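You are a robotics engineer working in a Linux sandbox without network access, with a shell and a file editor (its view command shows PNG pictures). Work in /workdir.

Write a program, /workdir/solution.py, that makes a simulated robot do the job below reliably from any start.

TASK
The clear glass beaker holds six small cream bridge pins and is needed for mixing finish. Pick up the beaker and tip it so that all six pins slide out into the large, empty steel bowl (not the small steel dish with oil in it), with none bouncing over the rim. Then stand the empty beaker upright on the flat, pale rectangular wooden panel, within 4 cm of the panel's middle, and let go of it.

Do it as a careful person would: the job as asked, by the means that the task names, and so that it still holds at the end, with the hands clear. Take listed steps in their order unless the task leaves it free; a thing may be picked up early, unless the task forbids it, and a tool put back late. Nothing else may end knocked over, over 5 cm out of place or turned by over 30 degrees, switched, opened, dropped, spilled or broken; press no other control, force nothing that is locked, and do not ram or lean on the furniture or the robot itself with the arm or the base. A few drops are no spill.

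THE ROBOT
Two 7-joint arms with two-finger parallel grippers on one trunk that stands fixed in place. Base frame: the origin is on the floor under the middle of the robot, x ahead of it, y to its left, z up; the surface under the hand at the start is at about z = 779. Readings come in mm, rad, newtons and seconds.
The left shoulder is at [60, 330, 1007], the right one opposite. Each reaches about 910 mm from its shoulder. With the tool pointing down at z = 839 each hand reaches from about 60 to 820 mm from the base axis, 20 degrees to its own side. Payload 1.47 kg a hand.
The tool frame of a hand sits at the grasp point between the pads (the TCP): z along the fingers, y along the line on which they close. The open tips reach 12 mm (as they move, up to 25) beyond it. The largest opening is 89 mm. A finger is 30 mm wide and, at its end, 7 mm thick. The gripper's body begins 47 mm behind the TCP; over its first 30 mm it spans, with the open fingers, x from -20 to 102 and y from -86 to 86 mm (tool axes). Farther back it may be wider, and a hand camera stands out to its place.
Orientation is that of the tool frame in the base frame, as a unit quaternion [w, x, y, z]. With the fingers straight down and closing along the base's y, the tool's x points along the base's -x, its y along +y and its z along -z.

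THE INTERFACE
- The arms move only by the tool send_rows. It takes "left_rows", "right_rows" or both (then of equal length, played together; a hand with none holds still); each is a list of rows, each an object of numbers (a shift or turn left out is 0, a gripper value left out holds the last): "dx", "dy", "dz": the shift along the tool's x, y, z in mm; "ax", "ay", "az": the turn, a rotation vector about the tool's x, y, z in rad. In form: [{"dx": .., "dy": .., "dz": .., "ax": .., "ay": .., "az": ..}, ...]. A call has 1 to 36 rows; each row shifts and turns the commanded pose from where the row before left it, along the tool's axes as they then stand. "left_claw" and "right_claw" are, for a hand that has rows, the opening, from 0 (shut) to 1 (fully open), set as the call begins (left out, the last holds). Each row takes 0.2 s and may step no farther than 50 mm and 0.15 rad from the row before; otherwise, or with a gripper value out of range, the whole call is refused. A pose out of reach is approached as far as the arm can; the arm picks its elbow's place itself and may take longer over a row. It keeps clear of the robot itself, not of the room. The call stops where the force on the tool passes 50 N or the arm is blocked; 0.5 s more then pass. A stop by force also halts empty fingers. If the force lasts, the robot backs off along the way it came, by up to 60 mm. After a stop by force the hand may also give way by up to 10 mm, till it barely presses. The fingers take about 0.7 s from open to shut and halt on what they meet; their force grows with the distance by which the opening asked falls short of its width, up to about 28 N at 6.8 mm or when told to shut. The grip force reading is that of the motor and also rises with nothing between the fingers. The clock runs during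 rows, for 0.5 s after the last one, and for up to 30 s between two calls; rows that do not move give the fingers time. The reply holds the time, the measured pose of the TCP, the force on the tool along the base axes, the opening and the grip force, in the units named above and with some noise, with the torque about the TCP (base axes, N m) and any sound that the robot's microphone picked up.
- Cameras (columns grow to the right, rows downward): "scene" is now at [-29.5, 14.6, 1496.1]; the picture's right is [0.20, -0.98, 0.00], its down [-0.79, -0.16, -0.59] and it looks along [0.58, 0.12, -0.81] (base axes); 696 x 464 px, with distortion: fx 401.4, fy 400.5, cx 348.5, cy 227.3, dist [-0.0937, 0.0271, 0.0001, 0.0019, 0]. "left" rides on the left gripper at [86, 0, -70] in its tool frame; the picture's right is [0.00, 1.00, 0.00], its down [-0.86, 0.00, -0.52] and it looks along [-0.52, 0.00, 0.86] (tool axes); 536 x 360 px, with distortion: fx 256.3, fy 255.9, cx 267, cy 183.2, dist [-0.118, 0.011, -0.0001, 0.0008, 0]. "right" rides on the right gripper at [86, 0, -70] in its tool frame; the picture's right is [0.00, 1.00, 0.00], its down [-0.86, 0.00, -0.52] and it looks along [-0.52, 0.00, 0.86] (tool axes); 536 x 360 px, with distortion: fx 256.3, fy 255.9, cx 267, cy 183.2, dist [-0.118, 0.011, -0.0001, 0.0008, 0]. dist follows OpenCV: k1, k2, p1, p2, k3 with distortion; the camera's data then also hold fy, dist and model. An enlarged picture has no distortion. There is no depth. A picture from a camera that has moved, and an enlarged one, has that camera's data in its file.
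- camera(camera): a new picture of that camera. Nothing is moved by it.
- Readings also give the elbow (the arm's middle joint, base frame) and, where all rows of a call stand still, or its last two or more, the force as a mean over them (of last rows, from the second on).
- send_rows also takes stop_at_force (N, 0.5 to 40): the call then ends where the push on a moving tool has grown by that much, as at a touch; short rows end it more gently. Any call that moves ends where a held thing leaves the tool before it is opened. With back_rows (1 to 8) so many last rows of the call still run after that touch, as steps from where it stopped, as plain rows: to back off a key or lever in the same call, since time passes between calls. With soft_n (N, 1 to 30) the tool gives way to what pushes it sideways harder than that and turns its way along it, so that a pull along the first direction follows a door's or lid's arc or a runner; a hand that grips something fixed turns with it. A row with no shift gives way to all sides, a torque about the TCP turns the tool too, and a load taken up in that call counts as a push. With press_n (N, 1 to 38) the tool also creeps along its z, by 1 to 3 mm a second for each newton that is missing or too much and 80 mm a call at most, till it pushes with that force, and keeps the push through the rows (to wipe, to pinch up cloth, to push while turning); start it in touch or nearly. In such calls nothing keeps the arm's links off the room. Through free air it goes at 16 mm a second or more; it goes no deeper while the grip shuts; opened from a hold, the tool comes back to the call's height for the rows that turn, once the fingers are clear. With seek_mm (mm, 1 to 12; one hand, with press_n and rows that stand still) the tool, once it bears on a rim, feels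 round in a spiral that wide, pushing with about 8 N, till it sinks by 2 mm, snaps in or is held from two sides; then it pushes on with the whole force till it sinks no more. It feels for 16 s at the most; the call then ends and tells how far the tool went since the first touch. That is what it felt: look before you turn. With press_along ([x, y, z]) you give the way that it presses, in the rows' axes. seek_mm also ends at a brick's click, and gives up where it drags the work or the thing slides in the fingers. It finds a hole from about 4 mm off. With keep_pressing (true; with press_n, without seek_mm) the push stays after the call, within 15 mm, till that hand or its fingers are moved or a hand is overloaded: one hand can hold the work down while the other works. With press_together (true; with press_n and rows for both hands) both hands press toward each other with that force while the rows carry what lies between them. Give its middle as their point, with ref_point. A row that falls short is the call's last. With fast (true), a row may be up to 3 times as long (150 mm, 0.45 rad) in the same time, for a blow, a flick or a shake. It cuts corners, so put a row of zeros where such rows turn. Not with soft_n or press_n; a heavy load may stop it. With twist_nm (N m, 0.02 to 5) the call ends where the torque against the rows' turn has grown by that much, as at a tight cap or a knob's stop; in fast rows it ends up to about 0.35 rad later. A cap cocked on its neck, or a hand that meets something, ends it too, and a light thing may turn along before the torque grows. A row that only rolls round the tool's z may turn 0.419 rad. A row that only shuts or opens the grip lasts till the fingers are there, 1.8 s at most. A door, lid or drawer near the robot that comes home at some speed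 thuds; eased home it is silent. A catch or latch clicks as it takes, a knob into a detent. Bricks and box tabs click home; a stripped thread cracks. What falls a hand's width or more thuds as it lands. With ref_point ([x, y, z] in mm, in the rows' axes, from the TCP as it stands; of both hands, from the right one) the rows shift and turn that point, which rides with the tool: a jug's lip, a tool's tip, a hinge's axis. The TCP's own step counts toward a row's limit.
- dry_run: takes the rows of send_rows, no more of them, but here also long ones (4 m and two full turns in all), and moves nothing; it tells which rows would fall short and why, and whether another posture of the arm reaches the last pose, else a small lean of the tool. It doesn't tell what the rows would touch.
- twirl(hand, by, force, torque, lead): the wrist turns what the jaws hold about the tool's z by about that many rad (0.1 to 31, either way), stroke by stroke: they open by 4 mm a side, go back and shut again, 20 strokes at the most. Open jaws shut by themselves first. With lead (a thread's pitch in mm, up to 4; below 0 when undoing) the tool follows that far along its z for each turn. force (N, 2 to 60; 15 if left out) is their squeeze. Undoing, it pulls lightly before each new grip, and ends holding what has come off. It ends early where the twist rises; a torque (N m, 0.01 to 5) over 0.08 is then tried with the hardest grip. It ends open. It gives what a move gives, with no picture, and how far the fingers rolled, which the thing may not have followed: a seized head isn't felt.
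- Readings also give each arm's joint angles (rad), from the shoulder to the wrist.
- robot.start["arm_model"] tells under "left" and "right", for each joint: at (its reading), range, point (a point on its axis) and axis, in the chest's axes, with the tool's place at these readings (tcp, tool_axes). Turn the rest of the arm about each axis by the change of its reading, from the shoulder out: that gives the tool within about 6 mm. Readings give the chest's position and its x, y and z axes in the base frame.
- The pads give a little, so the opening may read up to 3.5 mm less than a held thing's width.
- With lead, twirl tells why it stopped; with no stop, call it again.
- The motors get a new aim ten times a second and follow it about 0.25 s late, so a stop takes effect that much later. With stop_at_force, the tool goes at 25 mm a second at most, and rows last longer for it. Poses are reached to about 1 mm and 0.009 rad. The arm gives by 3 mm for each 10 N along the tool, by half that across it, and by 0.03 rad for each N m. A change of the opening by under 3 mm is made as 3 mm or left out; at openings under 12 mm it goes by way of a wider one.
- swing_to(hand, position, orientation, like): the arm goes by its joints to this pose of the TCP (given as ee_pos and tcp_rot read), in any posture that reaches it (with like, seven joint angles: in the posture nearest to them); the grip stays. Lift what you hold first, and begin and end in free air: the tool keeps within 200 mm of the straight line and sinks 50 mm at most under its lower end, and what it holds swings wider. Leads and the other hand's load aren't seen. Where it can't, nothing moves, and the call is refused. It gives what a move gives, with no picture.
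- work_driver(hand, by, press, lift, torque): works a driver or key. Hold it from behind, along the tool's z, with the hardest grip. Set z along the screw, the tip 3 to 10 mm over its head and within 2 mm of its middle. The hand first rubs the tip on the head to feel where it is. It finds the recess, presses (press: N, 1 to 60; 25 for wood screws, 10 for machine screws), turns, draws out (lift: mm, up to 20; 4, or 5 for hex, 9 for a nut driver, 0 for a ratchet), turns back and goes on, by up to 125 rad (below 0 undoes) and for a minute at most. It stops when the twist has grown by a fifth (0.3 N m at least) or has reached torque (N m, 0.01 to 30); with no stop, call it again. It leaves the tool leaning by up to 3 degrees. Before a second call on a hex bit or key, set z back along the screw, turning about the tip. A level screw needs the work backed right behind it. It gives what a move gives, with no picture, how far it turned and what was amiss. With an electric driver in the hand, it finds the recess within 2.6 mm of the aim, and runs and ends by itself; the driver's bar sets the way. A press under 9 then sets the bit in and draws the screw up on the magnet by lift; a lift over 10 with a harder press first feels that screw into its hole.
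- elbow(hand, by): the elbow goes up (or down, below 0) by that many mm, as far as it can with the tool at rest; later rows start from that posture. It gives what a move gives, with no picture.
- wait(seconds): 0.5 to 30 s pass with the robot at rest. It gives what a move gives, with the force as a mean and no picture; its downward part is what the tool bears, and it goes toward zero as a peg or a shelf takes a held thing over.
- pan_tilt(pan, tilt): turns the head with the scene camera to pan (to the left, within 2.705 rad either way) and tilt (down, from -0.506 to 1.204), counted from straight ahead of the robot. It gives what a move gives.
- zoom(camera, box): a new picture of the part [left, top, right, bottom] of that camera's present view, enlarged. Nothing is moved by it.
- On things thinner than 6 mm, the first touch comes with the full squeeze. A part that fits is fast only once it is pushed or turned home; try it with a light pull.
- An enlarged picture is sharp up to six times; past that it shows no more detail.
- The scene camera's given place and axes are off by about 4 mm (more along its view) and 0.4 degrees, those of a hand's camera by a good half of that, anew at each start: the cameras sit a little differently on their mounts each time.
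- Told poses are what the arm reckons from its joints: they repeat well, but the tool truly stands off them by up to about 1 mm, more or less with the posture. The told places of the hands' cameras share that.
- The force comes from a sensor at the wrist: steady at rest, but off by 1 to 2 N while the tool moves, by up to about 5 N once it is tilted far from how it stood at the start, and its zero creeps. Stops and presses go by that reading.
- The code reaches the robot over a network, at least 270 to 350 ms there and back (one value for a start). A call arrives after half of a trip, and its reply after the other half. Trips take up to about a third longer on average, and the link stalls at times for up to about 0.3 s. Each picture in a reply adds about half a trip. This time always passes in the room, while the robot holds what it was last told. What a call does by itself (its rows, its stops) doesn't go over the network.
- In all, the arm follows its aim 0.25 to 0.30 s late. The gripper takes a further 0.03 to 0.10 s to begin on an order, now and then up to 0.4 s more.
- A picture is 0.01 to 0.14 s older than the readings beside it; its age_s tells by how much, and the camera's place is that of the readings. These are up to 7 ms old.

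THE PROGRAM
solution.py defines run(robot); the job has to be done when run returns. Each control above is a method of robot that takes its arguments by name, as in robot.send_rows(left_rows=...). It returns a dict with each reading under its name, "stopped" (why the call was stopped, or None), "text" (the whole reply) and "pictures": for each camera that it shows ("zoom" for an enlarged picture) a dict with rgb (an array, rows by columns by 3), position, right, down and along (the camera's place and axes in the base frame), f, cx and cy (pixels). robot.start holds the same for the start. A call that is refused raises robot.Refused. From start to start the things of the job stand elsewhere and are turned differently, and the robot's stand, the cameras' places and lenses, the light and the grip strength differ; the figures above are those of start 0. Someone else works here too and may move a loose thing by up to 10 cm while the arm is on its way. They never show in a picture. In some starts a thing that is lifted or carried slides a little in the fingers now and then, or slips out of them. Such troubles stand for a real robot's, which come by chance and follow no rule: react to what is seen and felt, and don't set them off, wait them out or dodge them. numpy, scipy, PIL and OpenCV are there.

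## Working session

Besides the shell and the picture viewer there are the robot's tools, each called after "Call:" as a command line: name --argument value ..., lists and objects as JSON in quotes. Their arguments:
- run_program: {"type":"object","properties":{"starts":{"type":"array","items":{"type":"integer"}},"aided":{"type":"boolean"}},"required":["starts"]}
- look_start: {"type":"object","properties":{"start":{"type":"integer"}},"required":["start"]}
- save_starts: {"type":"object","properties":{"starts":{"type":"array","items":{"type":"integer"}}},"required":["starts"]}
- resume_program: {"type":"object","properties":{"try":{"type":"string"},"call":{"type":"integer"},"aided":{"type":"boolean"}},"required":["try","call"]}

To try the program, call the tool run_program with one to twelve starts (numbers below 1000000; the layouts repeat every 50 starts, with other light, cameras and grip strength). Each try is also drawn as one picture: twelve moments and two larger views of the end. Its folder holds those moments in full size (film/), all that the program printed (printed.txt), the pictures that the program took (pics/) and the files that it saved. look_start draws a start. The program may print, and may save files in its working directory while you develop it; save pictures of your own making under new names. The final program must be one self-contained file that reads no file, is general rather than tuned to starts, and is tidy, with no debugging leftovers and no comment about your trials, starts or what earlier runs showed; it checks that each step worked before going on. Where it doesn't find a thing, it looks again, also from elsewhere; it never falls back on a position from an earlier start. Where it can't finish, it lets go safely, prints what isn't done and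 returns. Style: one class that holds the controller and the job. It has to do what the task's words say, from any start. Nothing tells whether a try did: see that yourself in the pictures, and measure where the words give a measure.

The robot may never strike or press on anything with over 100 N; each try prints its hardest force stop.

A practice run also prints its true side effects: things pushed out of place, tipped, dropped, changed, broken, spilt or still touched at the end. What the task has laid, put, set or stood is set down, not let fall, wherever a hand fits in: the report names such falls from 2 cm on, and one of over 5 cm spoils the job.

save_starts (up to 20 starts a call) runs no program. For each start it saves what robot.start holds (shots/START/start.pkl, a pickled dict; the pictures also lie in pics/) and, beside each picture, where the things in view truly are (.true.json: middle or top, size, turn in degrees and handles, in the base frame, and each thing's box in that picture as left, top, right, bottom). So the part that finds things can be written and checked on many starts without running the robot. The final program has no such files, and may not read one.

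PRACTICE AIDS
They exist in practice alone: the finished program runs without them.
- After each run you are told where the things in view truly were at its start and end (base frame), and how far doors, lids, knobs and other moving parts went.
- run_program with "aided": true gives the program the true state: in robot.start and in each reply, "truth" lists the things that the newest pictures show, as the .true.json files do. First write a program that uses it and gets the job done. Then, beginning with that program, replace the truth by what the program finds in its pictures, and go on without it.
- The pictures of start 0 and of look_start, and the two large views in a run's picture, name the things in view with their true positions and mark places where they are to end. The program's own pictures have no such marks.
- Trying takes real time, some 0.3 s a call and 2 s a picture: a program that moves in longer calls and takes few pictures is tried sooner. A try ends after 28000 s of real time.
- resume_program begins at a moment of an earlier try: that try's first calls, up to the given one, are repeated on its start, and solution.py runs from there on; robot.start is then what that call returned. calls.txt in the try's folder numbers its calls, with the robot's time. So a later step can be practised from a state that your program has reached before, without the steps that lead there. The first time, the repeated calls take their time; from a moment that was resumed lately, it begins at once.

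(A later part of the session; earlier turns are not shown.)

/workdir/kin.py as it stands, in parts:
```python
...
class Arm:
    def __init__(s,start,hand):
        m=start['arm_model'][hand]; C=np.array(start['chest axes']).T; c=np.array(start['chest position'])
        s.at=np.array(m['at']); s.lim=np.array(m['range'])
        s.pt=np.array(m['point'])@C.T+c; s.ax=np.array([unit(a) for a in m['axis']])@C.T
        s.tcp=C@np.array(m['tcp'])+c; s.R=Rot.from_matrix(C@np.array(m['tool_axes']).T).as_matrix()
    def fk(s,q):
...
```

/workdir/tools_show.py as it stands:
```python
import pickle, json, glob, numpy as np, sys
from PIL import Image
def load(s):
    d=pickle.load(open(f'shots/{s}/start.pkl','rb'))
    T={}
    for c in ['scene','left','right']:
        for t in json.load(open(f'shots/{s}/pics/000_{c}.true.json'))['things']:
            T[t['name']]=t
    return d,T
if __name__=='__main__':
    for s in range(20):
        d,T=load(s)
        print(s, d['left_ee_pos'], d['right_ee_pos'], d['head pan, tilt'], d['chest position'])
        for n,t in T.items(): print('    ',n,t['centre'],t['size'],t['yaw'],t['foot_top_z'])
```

```bash
cd /workdir && cat > plan.py <<'E'
import numpy as np
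from scipy.spatial.transform import Rotation as Rot
rad=np.radians
TABLE=779.; BEAKER_R,BEAKER_H=34.5,94.; BOWL_R,BOWL_H=73.5,42.
def shift(x=0.,y=0.,z=0.):
    x,y,z=np.broadcast_arrays(x,y,z); T=np.tile(np.eye(4),x.shape+(1,1))
    T[...,:3,3]=np.stack([x,y,z],-1); return T
def turn(axis,a):
    a=np.asarray(a,float)[...,None,None]; x,y,z=np.eye(3)['xyz'.index(axis)] if isinstance(axis,str) else axis
    K=np.array([[0,-z,y,0],[z,0,-x,0],[-y,x,0,0],[0,0,0,0.]])
    return np.eye(4)+np.sin(a)*K+(1-np.cos(a))*(K@K)
def rotvec(T):
    return Rot.from_matrix(T[...,:3,:3].reshape(-1,3,3)).as_rotvec().reshape(T.shape[:-2]+(3,))
def between(keys,mm,ang):
    keys=np.broadcast_arrays(*keys); out=[]
    for a,b in zip(keys,keys[1:]):
        d=b[...,:3,3]-a[...,:3,3]; w=rotvec(np.linalg.inv(a)@b)
        n=int(np.ceil(max(np.linalg.norm(d,axis=-1).max()/mm,np.linalg.norm(w,axis=-1).max()/ang,1e-3)))
        for t in np.arange(1,n+1)/n:
            T=a.copy(); T[...,:3,3]+=t*d
            T[...,:3,:3]=a[...,:3,:3]@Rot.from_rotvec(t*w.reshape(-1,3)).as_matrix().reshape(w.shape+(3,))
            out.append(T)
    return out
HAND=np.array([(0,42,6,12),(0,-42,6,12),(0,45,-15,15),(0,-45,-15,15),(0,68,-62,18),(0,-68,-62,18),(0,22,-80,34),(0,-22,-80,34),(0,15,-115,38),(0,-15,-115,38),(86,0,-70,22),(0,0,-170,42),(0,0,-220,44)],float)
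GRIP=shift(0,0,50.)@turn('z',np.pi)@turn('y',-rad(100))
class P:
    def __init__(s,start):
        C=np.array(start['chest axes']).T; c=np.array(start['chest position']); s.arm={}
        for h,m in start['arm_model'].items():
            T=shift(*(C@m['tcp']+c)); T[:3,:3]=Rot.from_matrix(C@np.array(m['tool_axes']).T).as_matrix()
            ax=np.array(m['axis'])@C.T
            s.arm[h]=dict(at=np.array(m['at']),lim=np.array(m['range']),pt=np.array(m['point'])@C.T+c,ax=ax/np.linalg.norm(ax,axis=1,keepdims=True),tool=T)
        s.hand='right'
    def fk(s,q):
        a=s.arm[s.hand]; T=np.tile(np.eye(4),(len(q),1,1)); pts=[];axs=[]
        for i in range(7):
            pts.append(T[:,:3,:3]@a['pt'][i]+T[:,:3,3]); axs.append(T[:,:3,:3]@a['ax'][i])
            J=turn(a['ax'][i],q[:,i]-a['at'][i]); J[:,:3,3]=a['pt'][i]-J[:,:3,:3]@a['pt'][i]
            T=T@J
        return T@a['tool'],np.stack(pts,1),np.stack(axs,1)
    def ik(s,q,goal,rounds):
        lim=s.arm[s.hand]['lim']
        for k in range(rounds+1):
            T,pts,axs=s.fk(q)
            e=np.c_[(goal[...,:3,3]-T[:,:3,3])/1000,rotvec(goal@T.transpose(0,2,1)*1 if False else goal[...,:3,:3]@T[:,:3,:3].transpose(0,2,1))]
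            if k==rounds: return q,np.linalg.norm(e*[1000,1000,1000,200,200,200],axis=1),T,pts,axs
            J=np.concatenate([np.cross(axs,T[:,None,:3,3]-pts)/1000,axs],2)
            dq=(J@np.linalg.solve(J.transpose(0,2,1)@J+1e-4*np.eye(6),e[...,None]))[...,0]
            q=np.clip(q+dq*np.minimum(1,0.5/(np.abs(dq).max(1,keepdims=True)+1e-9)),lim[:,0],lim[:,1])
    def balls(s,T,pts,axs):
        hand=np.einsum('nij,kj->nki',T[:,:3,:3],HAND[:,:3])+T[:,None,:3,3]
        w,e,a=pts[:,5],pts[:,3],axs[:,5]
        arm=np.stack([w+45*a,w-45*a,w+.3*(e-w),w+.55*(e-w),w+.8*(e-w),e],1)
        return np.concatenate([hand,arm],1),np.r_[HAND[:,3],55,55,75,60,55,70]
    def room(s,c,r):
        d=c-np.r_[s.bowl,TABLE]
        u=d[...,0]*np.cos(s.front)+d[...,1]*np.sin(s.front); v=d[...,1]*np.cos(s.front)-d[...,0]*np.sin(s.front); z=d[...,2]
        def box(*g):
            g=np.stack(np.broadcast_arrays(*g)); return np.linalg.norm(np.maximum(g,0),axis=0)+np.minimum(g.max(0),0)-r
        sure=np.minimum(box(z),np.hypot(np.hypot(u,v)-BOWL_R,np.maximum(z-BOWL_H,0))-r)
        maybe=np.minimum.reduce([box(BOWL_R-u,z-330),box(v+BOWL_R,-90-u,z-75),box(v+BOWL_R+60,-90-u,z-130)])
        return sure.min(-1),maybe.min(-1)
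    def rate(s,q,keys,trace=None):
        lim=s.arm[s.hand]['lim']; worst=np.zeros((len(q),7)); n=0
        for goal in between(keys,45,0.2):
            q1,miss,T,pts,axs=s.ik(q,goal,3)
            sure,maybe=s.room(*s.balls(T,pts,axs))
            edge=np.minimum(q1-lim[:,0],lim[:,1]-q1).min(1)
            bad=np.c_[miss/1.5,(0.35-edge)/0.3,(0.6-q1[:,5])/0.4,np.maximum(q1[:,3]-2.5,0.95-q1[:,3])/0.4,(np.abs(q1-q).max(1)-0.25)/0.3,(14-sure)/8,np.minimum((15-maybe)/20,1.3-maybe/300)]
            worst=np.maximum(worst,bad); q=q1
            if trace is not None: trace.append((q1,T,pts,axs))
        s.worst=worst
        return np.sqrt((worst**2).sum(1)),q
    def postures(s,goal):
        sh=s.arm[s.hand]['pt'][0]; side=1 if s.hand=='right' else -1
        w=(goal@[0,0,-250,1])[:,:3]-sh; b=side*np.arctan2(w[:,1],w[:,0])
        out=[]
        for sw in (-0.9,-0.45,0,0.45,0.9):
            q=np.tile([0,0.55,-sw,2.1,2.0,1.1,-2.5],(len(goal),1)); q[:,0]=b+sw
            out.append(q)
        idx=np.tile(np.arange(len(goal)),len(out))
        q,miss=s.ik(np.vstack(out),goal[idx],25)[:2]
        ok=miss<1
        return q[ok],idx[ok]
def stand(xy,z,h): return shift(xy[0],xy[1],z)@turn('z',h)
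def tipped(bowl,phi,psi,th,z,off=(-10,0)):
    return shift(bowl[0],bowl[1],TABLE+z)@turn('z',phi)@shift(off[0],off[1],0)@turn('y',th)@shift(-BEAKER_R,0,-BEAKER_H)@turn('z',-psi)
E
cat > t2.py <<'E'
from tools_show import *
from plan import *
import time
np.set_printoptions(precision=2,suppress=True,linewidth=200)
print(GRIP)
for s in range(40):
    d,T=load(s); p=P(d); t0=time.time()
    b=np.array(T['mixing beaker']['centre'][:2]); p.bowl=np.array(T['steel parts dish']['centre'][:2]); pn=np.array(T['spruce panel']['centre'][:2]); p.front=rad(T['mixing beaker']['yaw']+90)
    sh=p.arm['right']['pt'][0]; radial=np.arctan2(*(b-sh[:2])[::-1])
    H=radial+rad(np.arange(20,101,10.))
    view=lambda h:stand(b,TABLE,h)@shift(-80,0,100)@GRIP
    q,i=p.postures(view(H)); h=H[i]; B=stand(b,TABLE,h)
    c1,q1=p.rate(q,[view(h),B@shift(-80,0,10)@GRIP,B@GRIP,B@shift(z=60)@GRIP]); w1=p.worst
    top=np.argsort(c1)[:10]
    k,phi,psi,side=[x.ravel() for x in np.meshgrid(top,p.front+rad([75,90,105]),rad([0,12,24,36]),[0,15])]
    pour=[tipped(p.bowl,phi,psi,rad(th),z,(-10,side))@GRIP for th,z in ((65,125),(90,85),(115,48),(125,52))]
    c2,q2=p.rate(q1[k],[B[k]@shift(z=60)@GRIP]+pour); w2=p.worst
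    j=np.argmin(np.hypot(c1[k],c2)); kk=k[j]
    radial2=np.arctan2(*(pn-sh[:2])[::-1])
    h2,up=[x.ravel() for x in np.meshgrid(radial2+rad(np.arange(0,91,10.)),[0,1])]
    B2=stand(pn,TABLE+12,h2)
    c3,q3=p.rate(np.tile(q1[kk],(len(h2),1)),[B[kk]@shift(z=60)@GRIP,B2@shift(z=50)@GRIP,B2@GRIP,B2@shift(-80,0,10)@GRIP,B2@shift(-80,0,100)@GRIP]); w3=p.worst; m=np.argmin(c3)
    print('%2d h %3.0f(+%2.0f) c1 %.2f'%(s,np.degrees(h[kk]-p.front),np.degrees(h[kk]-radial),c1[kk]),w1[kk],'phi %.0f psi %.0f side %d c2 %.2f'%(np.degrees(phi[j]-p.front),np.degrees(psi[j]),side[j],c2[j]),w2[j],'h2 +%.0f c3 %.2f'%(np.degrees(h2[m]-radial2),c3[m]),w3[m],'%.1fs'%(time.time()-t0))
E
python3 t2.py
```

```text
[[ 0.17 -0.    0.98  0.  ]
 [-0.   -1.   -0.    0.  ]
 [ 0.98  0.   -0.17 50.  ]
 [ 0.    0.    0.    1.  ]]
 0 h 102(+60) c1 0.00 [0. 0. 0. 0. 0. 0. 0.] phi 90 psi 12 side 15 c2 0.00 [0. 0. 0. 0. 0. 0. 0.] h2 +40 c3 0.00 [0. 0. 0. 0. 0. 0. 0.] 0.1s
 1 h 105(+70) c1 0.00 [0. 0. 0. 0. 0. 0. 0.] phi 90 psi 12 side 15 c2 0.00 [0. 0. 0. 0. 0. 0. 0.] h2 +50 c3 0.00 [0. 0. 0. 0. 0. 0. 0.] 0.1s
 2 h 109(+70) c1 0.00 [0. 0. 0. 0. 0. 0. 0.] phi 90 psi 12 side 15 c2 0.00 [0. 0. 0. 0. 0. 0. 0.] h2 +50 c3 0.00 [0. 0. 0. 0. 0. 0. 0.] 0.1s
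 3 h  88(+50) c1 0.31 [0.   0.31 0.   0.   0.   0.   0.02] phi 90 psi 12 side 15 c2 0.00 [0. 0. 0. 0. 0. 0. 0.] h2 +30 c3 0.00 [0. 0. 0. 0. 0. 0. 0.] 0.1s
 4 h  89(+50) c1 0.00 [0. 0. 0. 0. 0. 0. 0.] phi 90 psi 12 side 15 c2 0.00 [0. 0. 0. 0. 0. 0. 0.] h2 +30 c3 0.00 [0. 0. 0. 0. 0. 0. 0.] 0.1s
 5 h  92(+50) c1 0.12 [0.   0.12 0.   0.   0.   0.   0.  ] phi 90 psi 12 side 15 c2 0.00 [0. 0. 0. 0. 0. 0. 0.] h2 +40 c3 0.00 [0. 0. 0. 0. 0. 0. 0.] 0.1s
 6 h  93(+50) c1 0.00 [0. 0. 0. 0. 0. 0. 0.] phi 90 psi 12 side 15 c2 0.00 [0. 0. 0. 0. 0. 0. 0.] h2 +30 c3 0.00 [0. 0. 0. 0. 0. 0. 0.] 0.1s
 7 h 105(+70) c1 0.00 [0. 0. 0. 0. 0. 0. 0.] phi 75 psi 24 side 15 c2 0.00 [0. 0. 0. 0. 0. 0. 0.] h2 +50 c3 0.00 [0. 0. 0. 0. 0. 0. 0.] 0.1s
 8 h 114(+70) c1 0.35 [0.   0.   0.   0.   0.   0.35 0.  ] phi 90 psi 12 side 15 c2 0.15 [0.   0.   0.15 0.   0.   0.   0.  ] h2 +60 c3 0.00 [0. 0. 0. 0. 0. 0. 0.] 0.1s
 9 h  96(+60) c1 0.00 [0. 0. 0. 0. 0. 0. 0.] phi 75 psi 36 side 15 c2 0.00 [0. 0. 0. 0. 0. 0. 0.] h2 +30 c3 0.00 [0. 0. 0. 0. 0. 0. 0.] 0.1s
10 h 105(+70) c1 0.00 [0. 0. 0. 0. 0. 0. 0.] phi 75 psi 24 side 15 c2 0.00 [0. 0. 0. 0. 0. 0. 0.] h2 +40 c3 0.00 [0. 0. 0. 0. 0. 0. 0.] 0.1s
11 h  89(+50) c1 0.00 [0. 0. 0. 0. 0. 0. 0.] phi 90 psi 12 side 15 c2 0.00 [0. 0. 0. 0. 0. 0. 0.] h2 +30 c3 0.00 [0. 0. 0. 0. 0. 0. 0.] 0.1s
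12 h  95(+60) c1 0.00 [0. 0. 0. 0. 0. 0. 0.] phi 90 psi 12 side 15 c2 0.00 [0. 0. 0. 0. 0. 0. 0.] h2 +50 c3 0.00 [0. 0. 0. 0. 0. 0. 0.] 0.1s
13 h  96(+60) c1 0.00 [0. 0. 0. 0. 0. 0. 0.] phi 90 psi 12 side 15 c2 0.00 [0. 0. 0. 0. 0. 0. 0.] h2 +50 c3 0.00 [0. 0. 0. 0. 0. 0. 0.] 0.1s
14 h  92(+60) c1 0.00 [0. 0. 0. 0. 0. 0. 0.] phi 90 psi 12 side 15 c2 0.00 [0. 0. 0. 0. 0. 0. 0.] h2 +40 c3 0.00 [0. 0. 0. 0. 0. 0. 0.] 0.1s
15 h 109(+70) c1 0.00 [0. 0. 0. 0. 0. 0. 0.] phi 90 psi 12 side 15 c2 0.00 [0. 0. 0. 0. 0. 0. 0.] h2 +40 c3 0.00 [0. 0. 0. 0. 0. 0. 0.] 0.1s
16 h  99(+60) c1 0.00 [0. 0. 0. 0. 0. 0. 0.] phi 90 psi 12 side 15 c2 0.00 [0. 0. 0. 0. 0. 0. 0.] h2 +50 c3 0.00 [0. 0. 0. 0. 0. 0. 0.] 0.1s
17 h  89(+50) c1 0.00 [0. 0. 0. 0. 0. 0. 0.] phi 90 psi 12 side 15 c2 0.00 [0. 0. 0. 0. 0. 0. 0.] h2 +20 c3 0.00 [0. 0. 0. 0. 0. 0. 0.] 0.1s
18 h  95(+60) c1 0.00 [0. 0. 0. 0. 0. 0. 0.] phi 90 psi 12 side 15 c2 0.00 [0. 0. 0. 0. 0. 0. 0.] h2 +50 c3 0.00 [0. 0. 0. 0. 0. 0. 0.] 0.1s
19 h 109(+70) c1 0.00 [0. 0. 0. 0. 0. 0. 0.] phi 75 psi 36 side 0 c2 0.00 [0. 0. 0. 0. 0. 0. 0.] h2 +30 c3 0.00 [0. 0. 0. 0. 0. 0. 0.] 0.1s
20 h  96(+60) c1 0.00 [0. 0. 0. 0. 0. 0. 0.] phi 75 psi 36 side 0 c2 0.00 [0. 0. 0. 0. 0. 0. 0.] h2 +40 c3 0.00 [0. 0. 0. 0. 0. 0. 0.] 0.1s
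21 h 127(+80) c1 0.00 [0. 0. 0. 0. 0. 0. 0.] phi 90 psi 12 side 15 c2 0.00 [0. 0. 0. 0. 0. 0. 0.] h2 +60 c3 0.00 [0. 0. 0. 0. 0. 0. 0.] 0.1s
22 h 118(+80) c1 0.00 [0. 0. 0. 0. 0. 0. 0.] phi 90 psi 12 side 15 c2 0.11 [0.   0.   0.   0.   0.11 0.   0.  ] h2 +80 c3 0.00 [0. 0. 0. 0. 0. 0. 0.] 0.1s
23 h  79(+40) c1 0.01 [0.   0.01 0.   0.   0.   0.   0.  ] phi 90 psi 12 side 15 c2 0.00 [0. 0. 0. 0. 0. 0. 0.] h2 +40 c3 0.00 [0. 0. 0. 0. 0. 0. 0.] 0.1s
24 h  96(+60) c1 0.00 [0. 0. 0. 0. 0. 0. 0.] phi 90 psi 12 side 15 c2 0.00 [0. 0. 0. 0. 0. 0. 0.] h2 +30 c3 0.00 [0. 0. 0. 0. 0. 0. 0.] 0.1s
25 h 105(+70) c1 0.00 [0. 0. 0. 0. 0. 0. 0.] phi 75 psi 24 side 15 c2 0.00 [0. 0. 0. 0. 0. 0. 0.] h2 +30 c3 0.00 [0. 0. 0. 0. 0. 0. 0.] 0.1s
26 h 102(+60) c1 0.00 [0. 0. 0. 0. 0. 0. 0.] phi 90 psi 12 side 15 c2 0.00 [0. 0. 0. 0. 0. 0. 0.] h2 +40 c3 0.00 [0. 0. 0. 0. 0. 0. 0.] 0.1s
27 h  99(+60) c1 0.00 [0. 0. 0. 0. 0. 0. 0.] phi 90 psi 12 side 15 c2 0.00 [0. 0. 0. 0. 0. 0. 0.] h2 +30 c3 0.00 [0. 0. 0. 0. 0. 0. 0.] 0.1s
28 h  99(+60) c1 0.00 [0. 0. 0. 0. 0. 0. 0.] phi 90 psi 12 side 15 c2 0.00 [0. 0. 0. 0. 0. 0. 0.] h2 +30 c3 0.00 [0. 0. 0. 0. 0. 0. 0.] 0.1s
29 h 100(+60) c1 0.00 [0. 0. 0. 0. 0. 0. 0.] phi 75 psi 36 side 15 c2 0.00 [0. 0. 0. 0. 0. 0. 0.] h2 +40 c3 0.00 [0. 0. 0. 0. 0. 0. 0.] 0.1s
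30 h  92(+60) c1 0.00 [0. 0. 0. 0. 0. 0. 0.] phi 90 psi 12 side 15 c2 0.00 [0. 0. 0. 0. 0. 0. 0.] h2 +40 c3 0.00 [0. 0. 0. 0. 0. 0. 0.] 0.1s
31 h 103(+60) c1 0.00 [0. 0. 0. 0. 0. 0. 0.] phi 75 psi 36 side 15 c2 0.00 [0. 0. 0. 0. 0. 0. 0.] h2 +40 c3 0.00 [0. 0. 0. 0. 0. 0. 0.] 0.1s
32 h 103(+60) c1 0.00 [0. 0. 0. 0. 0. 0. 0.] phi 90 psi 12 side 15 c2 0.00 [0. 0. 0. 0. 0. 0. 0.] h2 +30 c3 0.00 [0. 0. 0. 0. 0. 0. 0.] 0.1s
33 h 100(+60) c1 0.00 [0. 0. 0. 0. 0. 0. 0.] phi 90 psi 12 side 15 c2 0.00 [0. 0. 0. 0. 0. 0. 0.] h2 +30 c3 0.00 [0. 0. 0. 0. 0. 0. 0.] 0.1s
34 h  96(+50) c1 0.00 [0. 0. 0. 0. 0. 0. 0.] phi 90 psi 12 side 15 c2 0.00 [0. 0. 0. 0. 0. 0. 0.] h2 +30 c3 0.00 [0. 0. 0. 0. 0. 0. 0.] 0.1s
35 h  85(+50) c1 0.07 [0.   0.07 0.   0.   0.   0.   0.  ] phi 90 psi 12 side 15 c2 0.00 [0. 0. 0. 0. 0. 0. 0.] h2 +50 c3 0.00 [0. 0. 0. 0. 0. 0. 0.] 0.1s
36 h 138(+100) c1 0.00 [0. 0. 0. 0. 0. 0. 0.] phi 90 psi 12 side 15 c2 0.00 [0. 0. 0. 0. 0. 0. 0.] h2 +60 c3 0.00 [0. 0. 0. 0. 0. 0. 0.] 0.1s
37 h 118(+80) c1 0.00 [0. 0. 0. 0. 0. 0. 0.] phi 90 psi 12 side 15 c2 0.00 [0. 0. 0. 0. 0. 0. 0.] h2 +50 c3 0.00 [0. 0. 0. 0. 0. 0. 0.] 0.1s
38 h 117(+80) c1 0.00 [0. 0. 0. 0. 0. 0. 0.] phi 90 psi 12 side 15 c2 0.00 [0. 0. 0. 0. 0. 0. 0.] h2 +70 c3 0.00 [0. 0. 0. 0. 0. 0. 0.] 0.1s
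39 h 103(+60) c1 0.00 [0. 0. 0. 0. 0. 0. 0.] phi 90 psi 12 side 15 c2 0.00 [0. 0. 0. 0. 0. 0. 0.] h2 +20 c3 0.24 [0.   0.   0.   0.07 0.23 0.   0.  ] 0.1s
```

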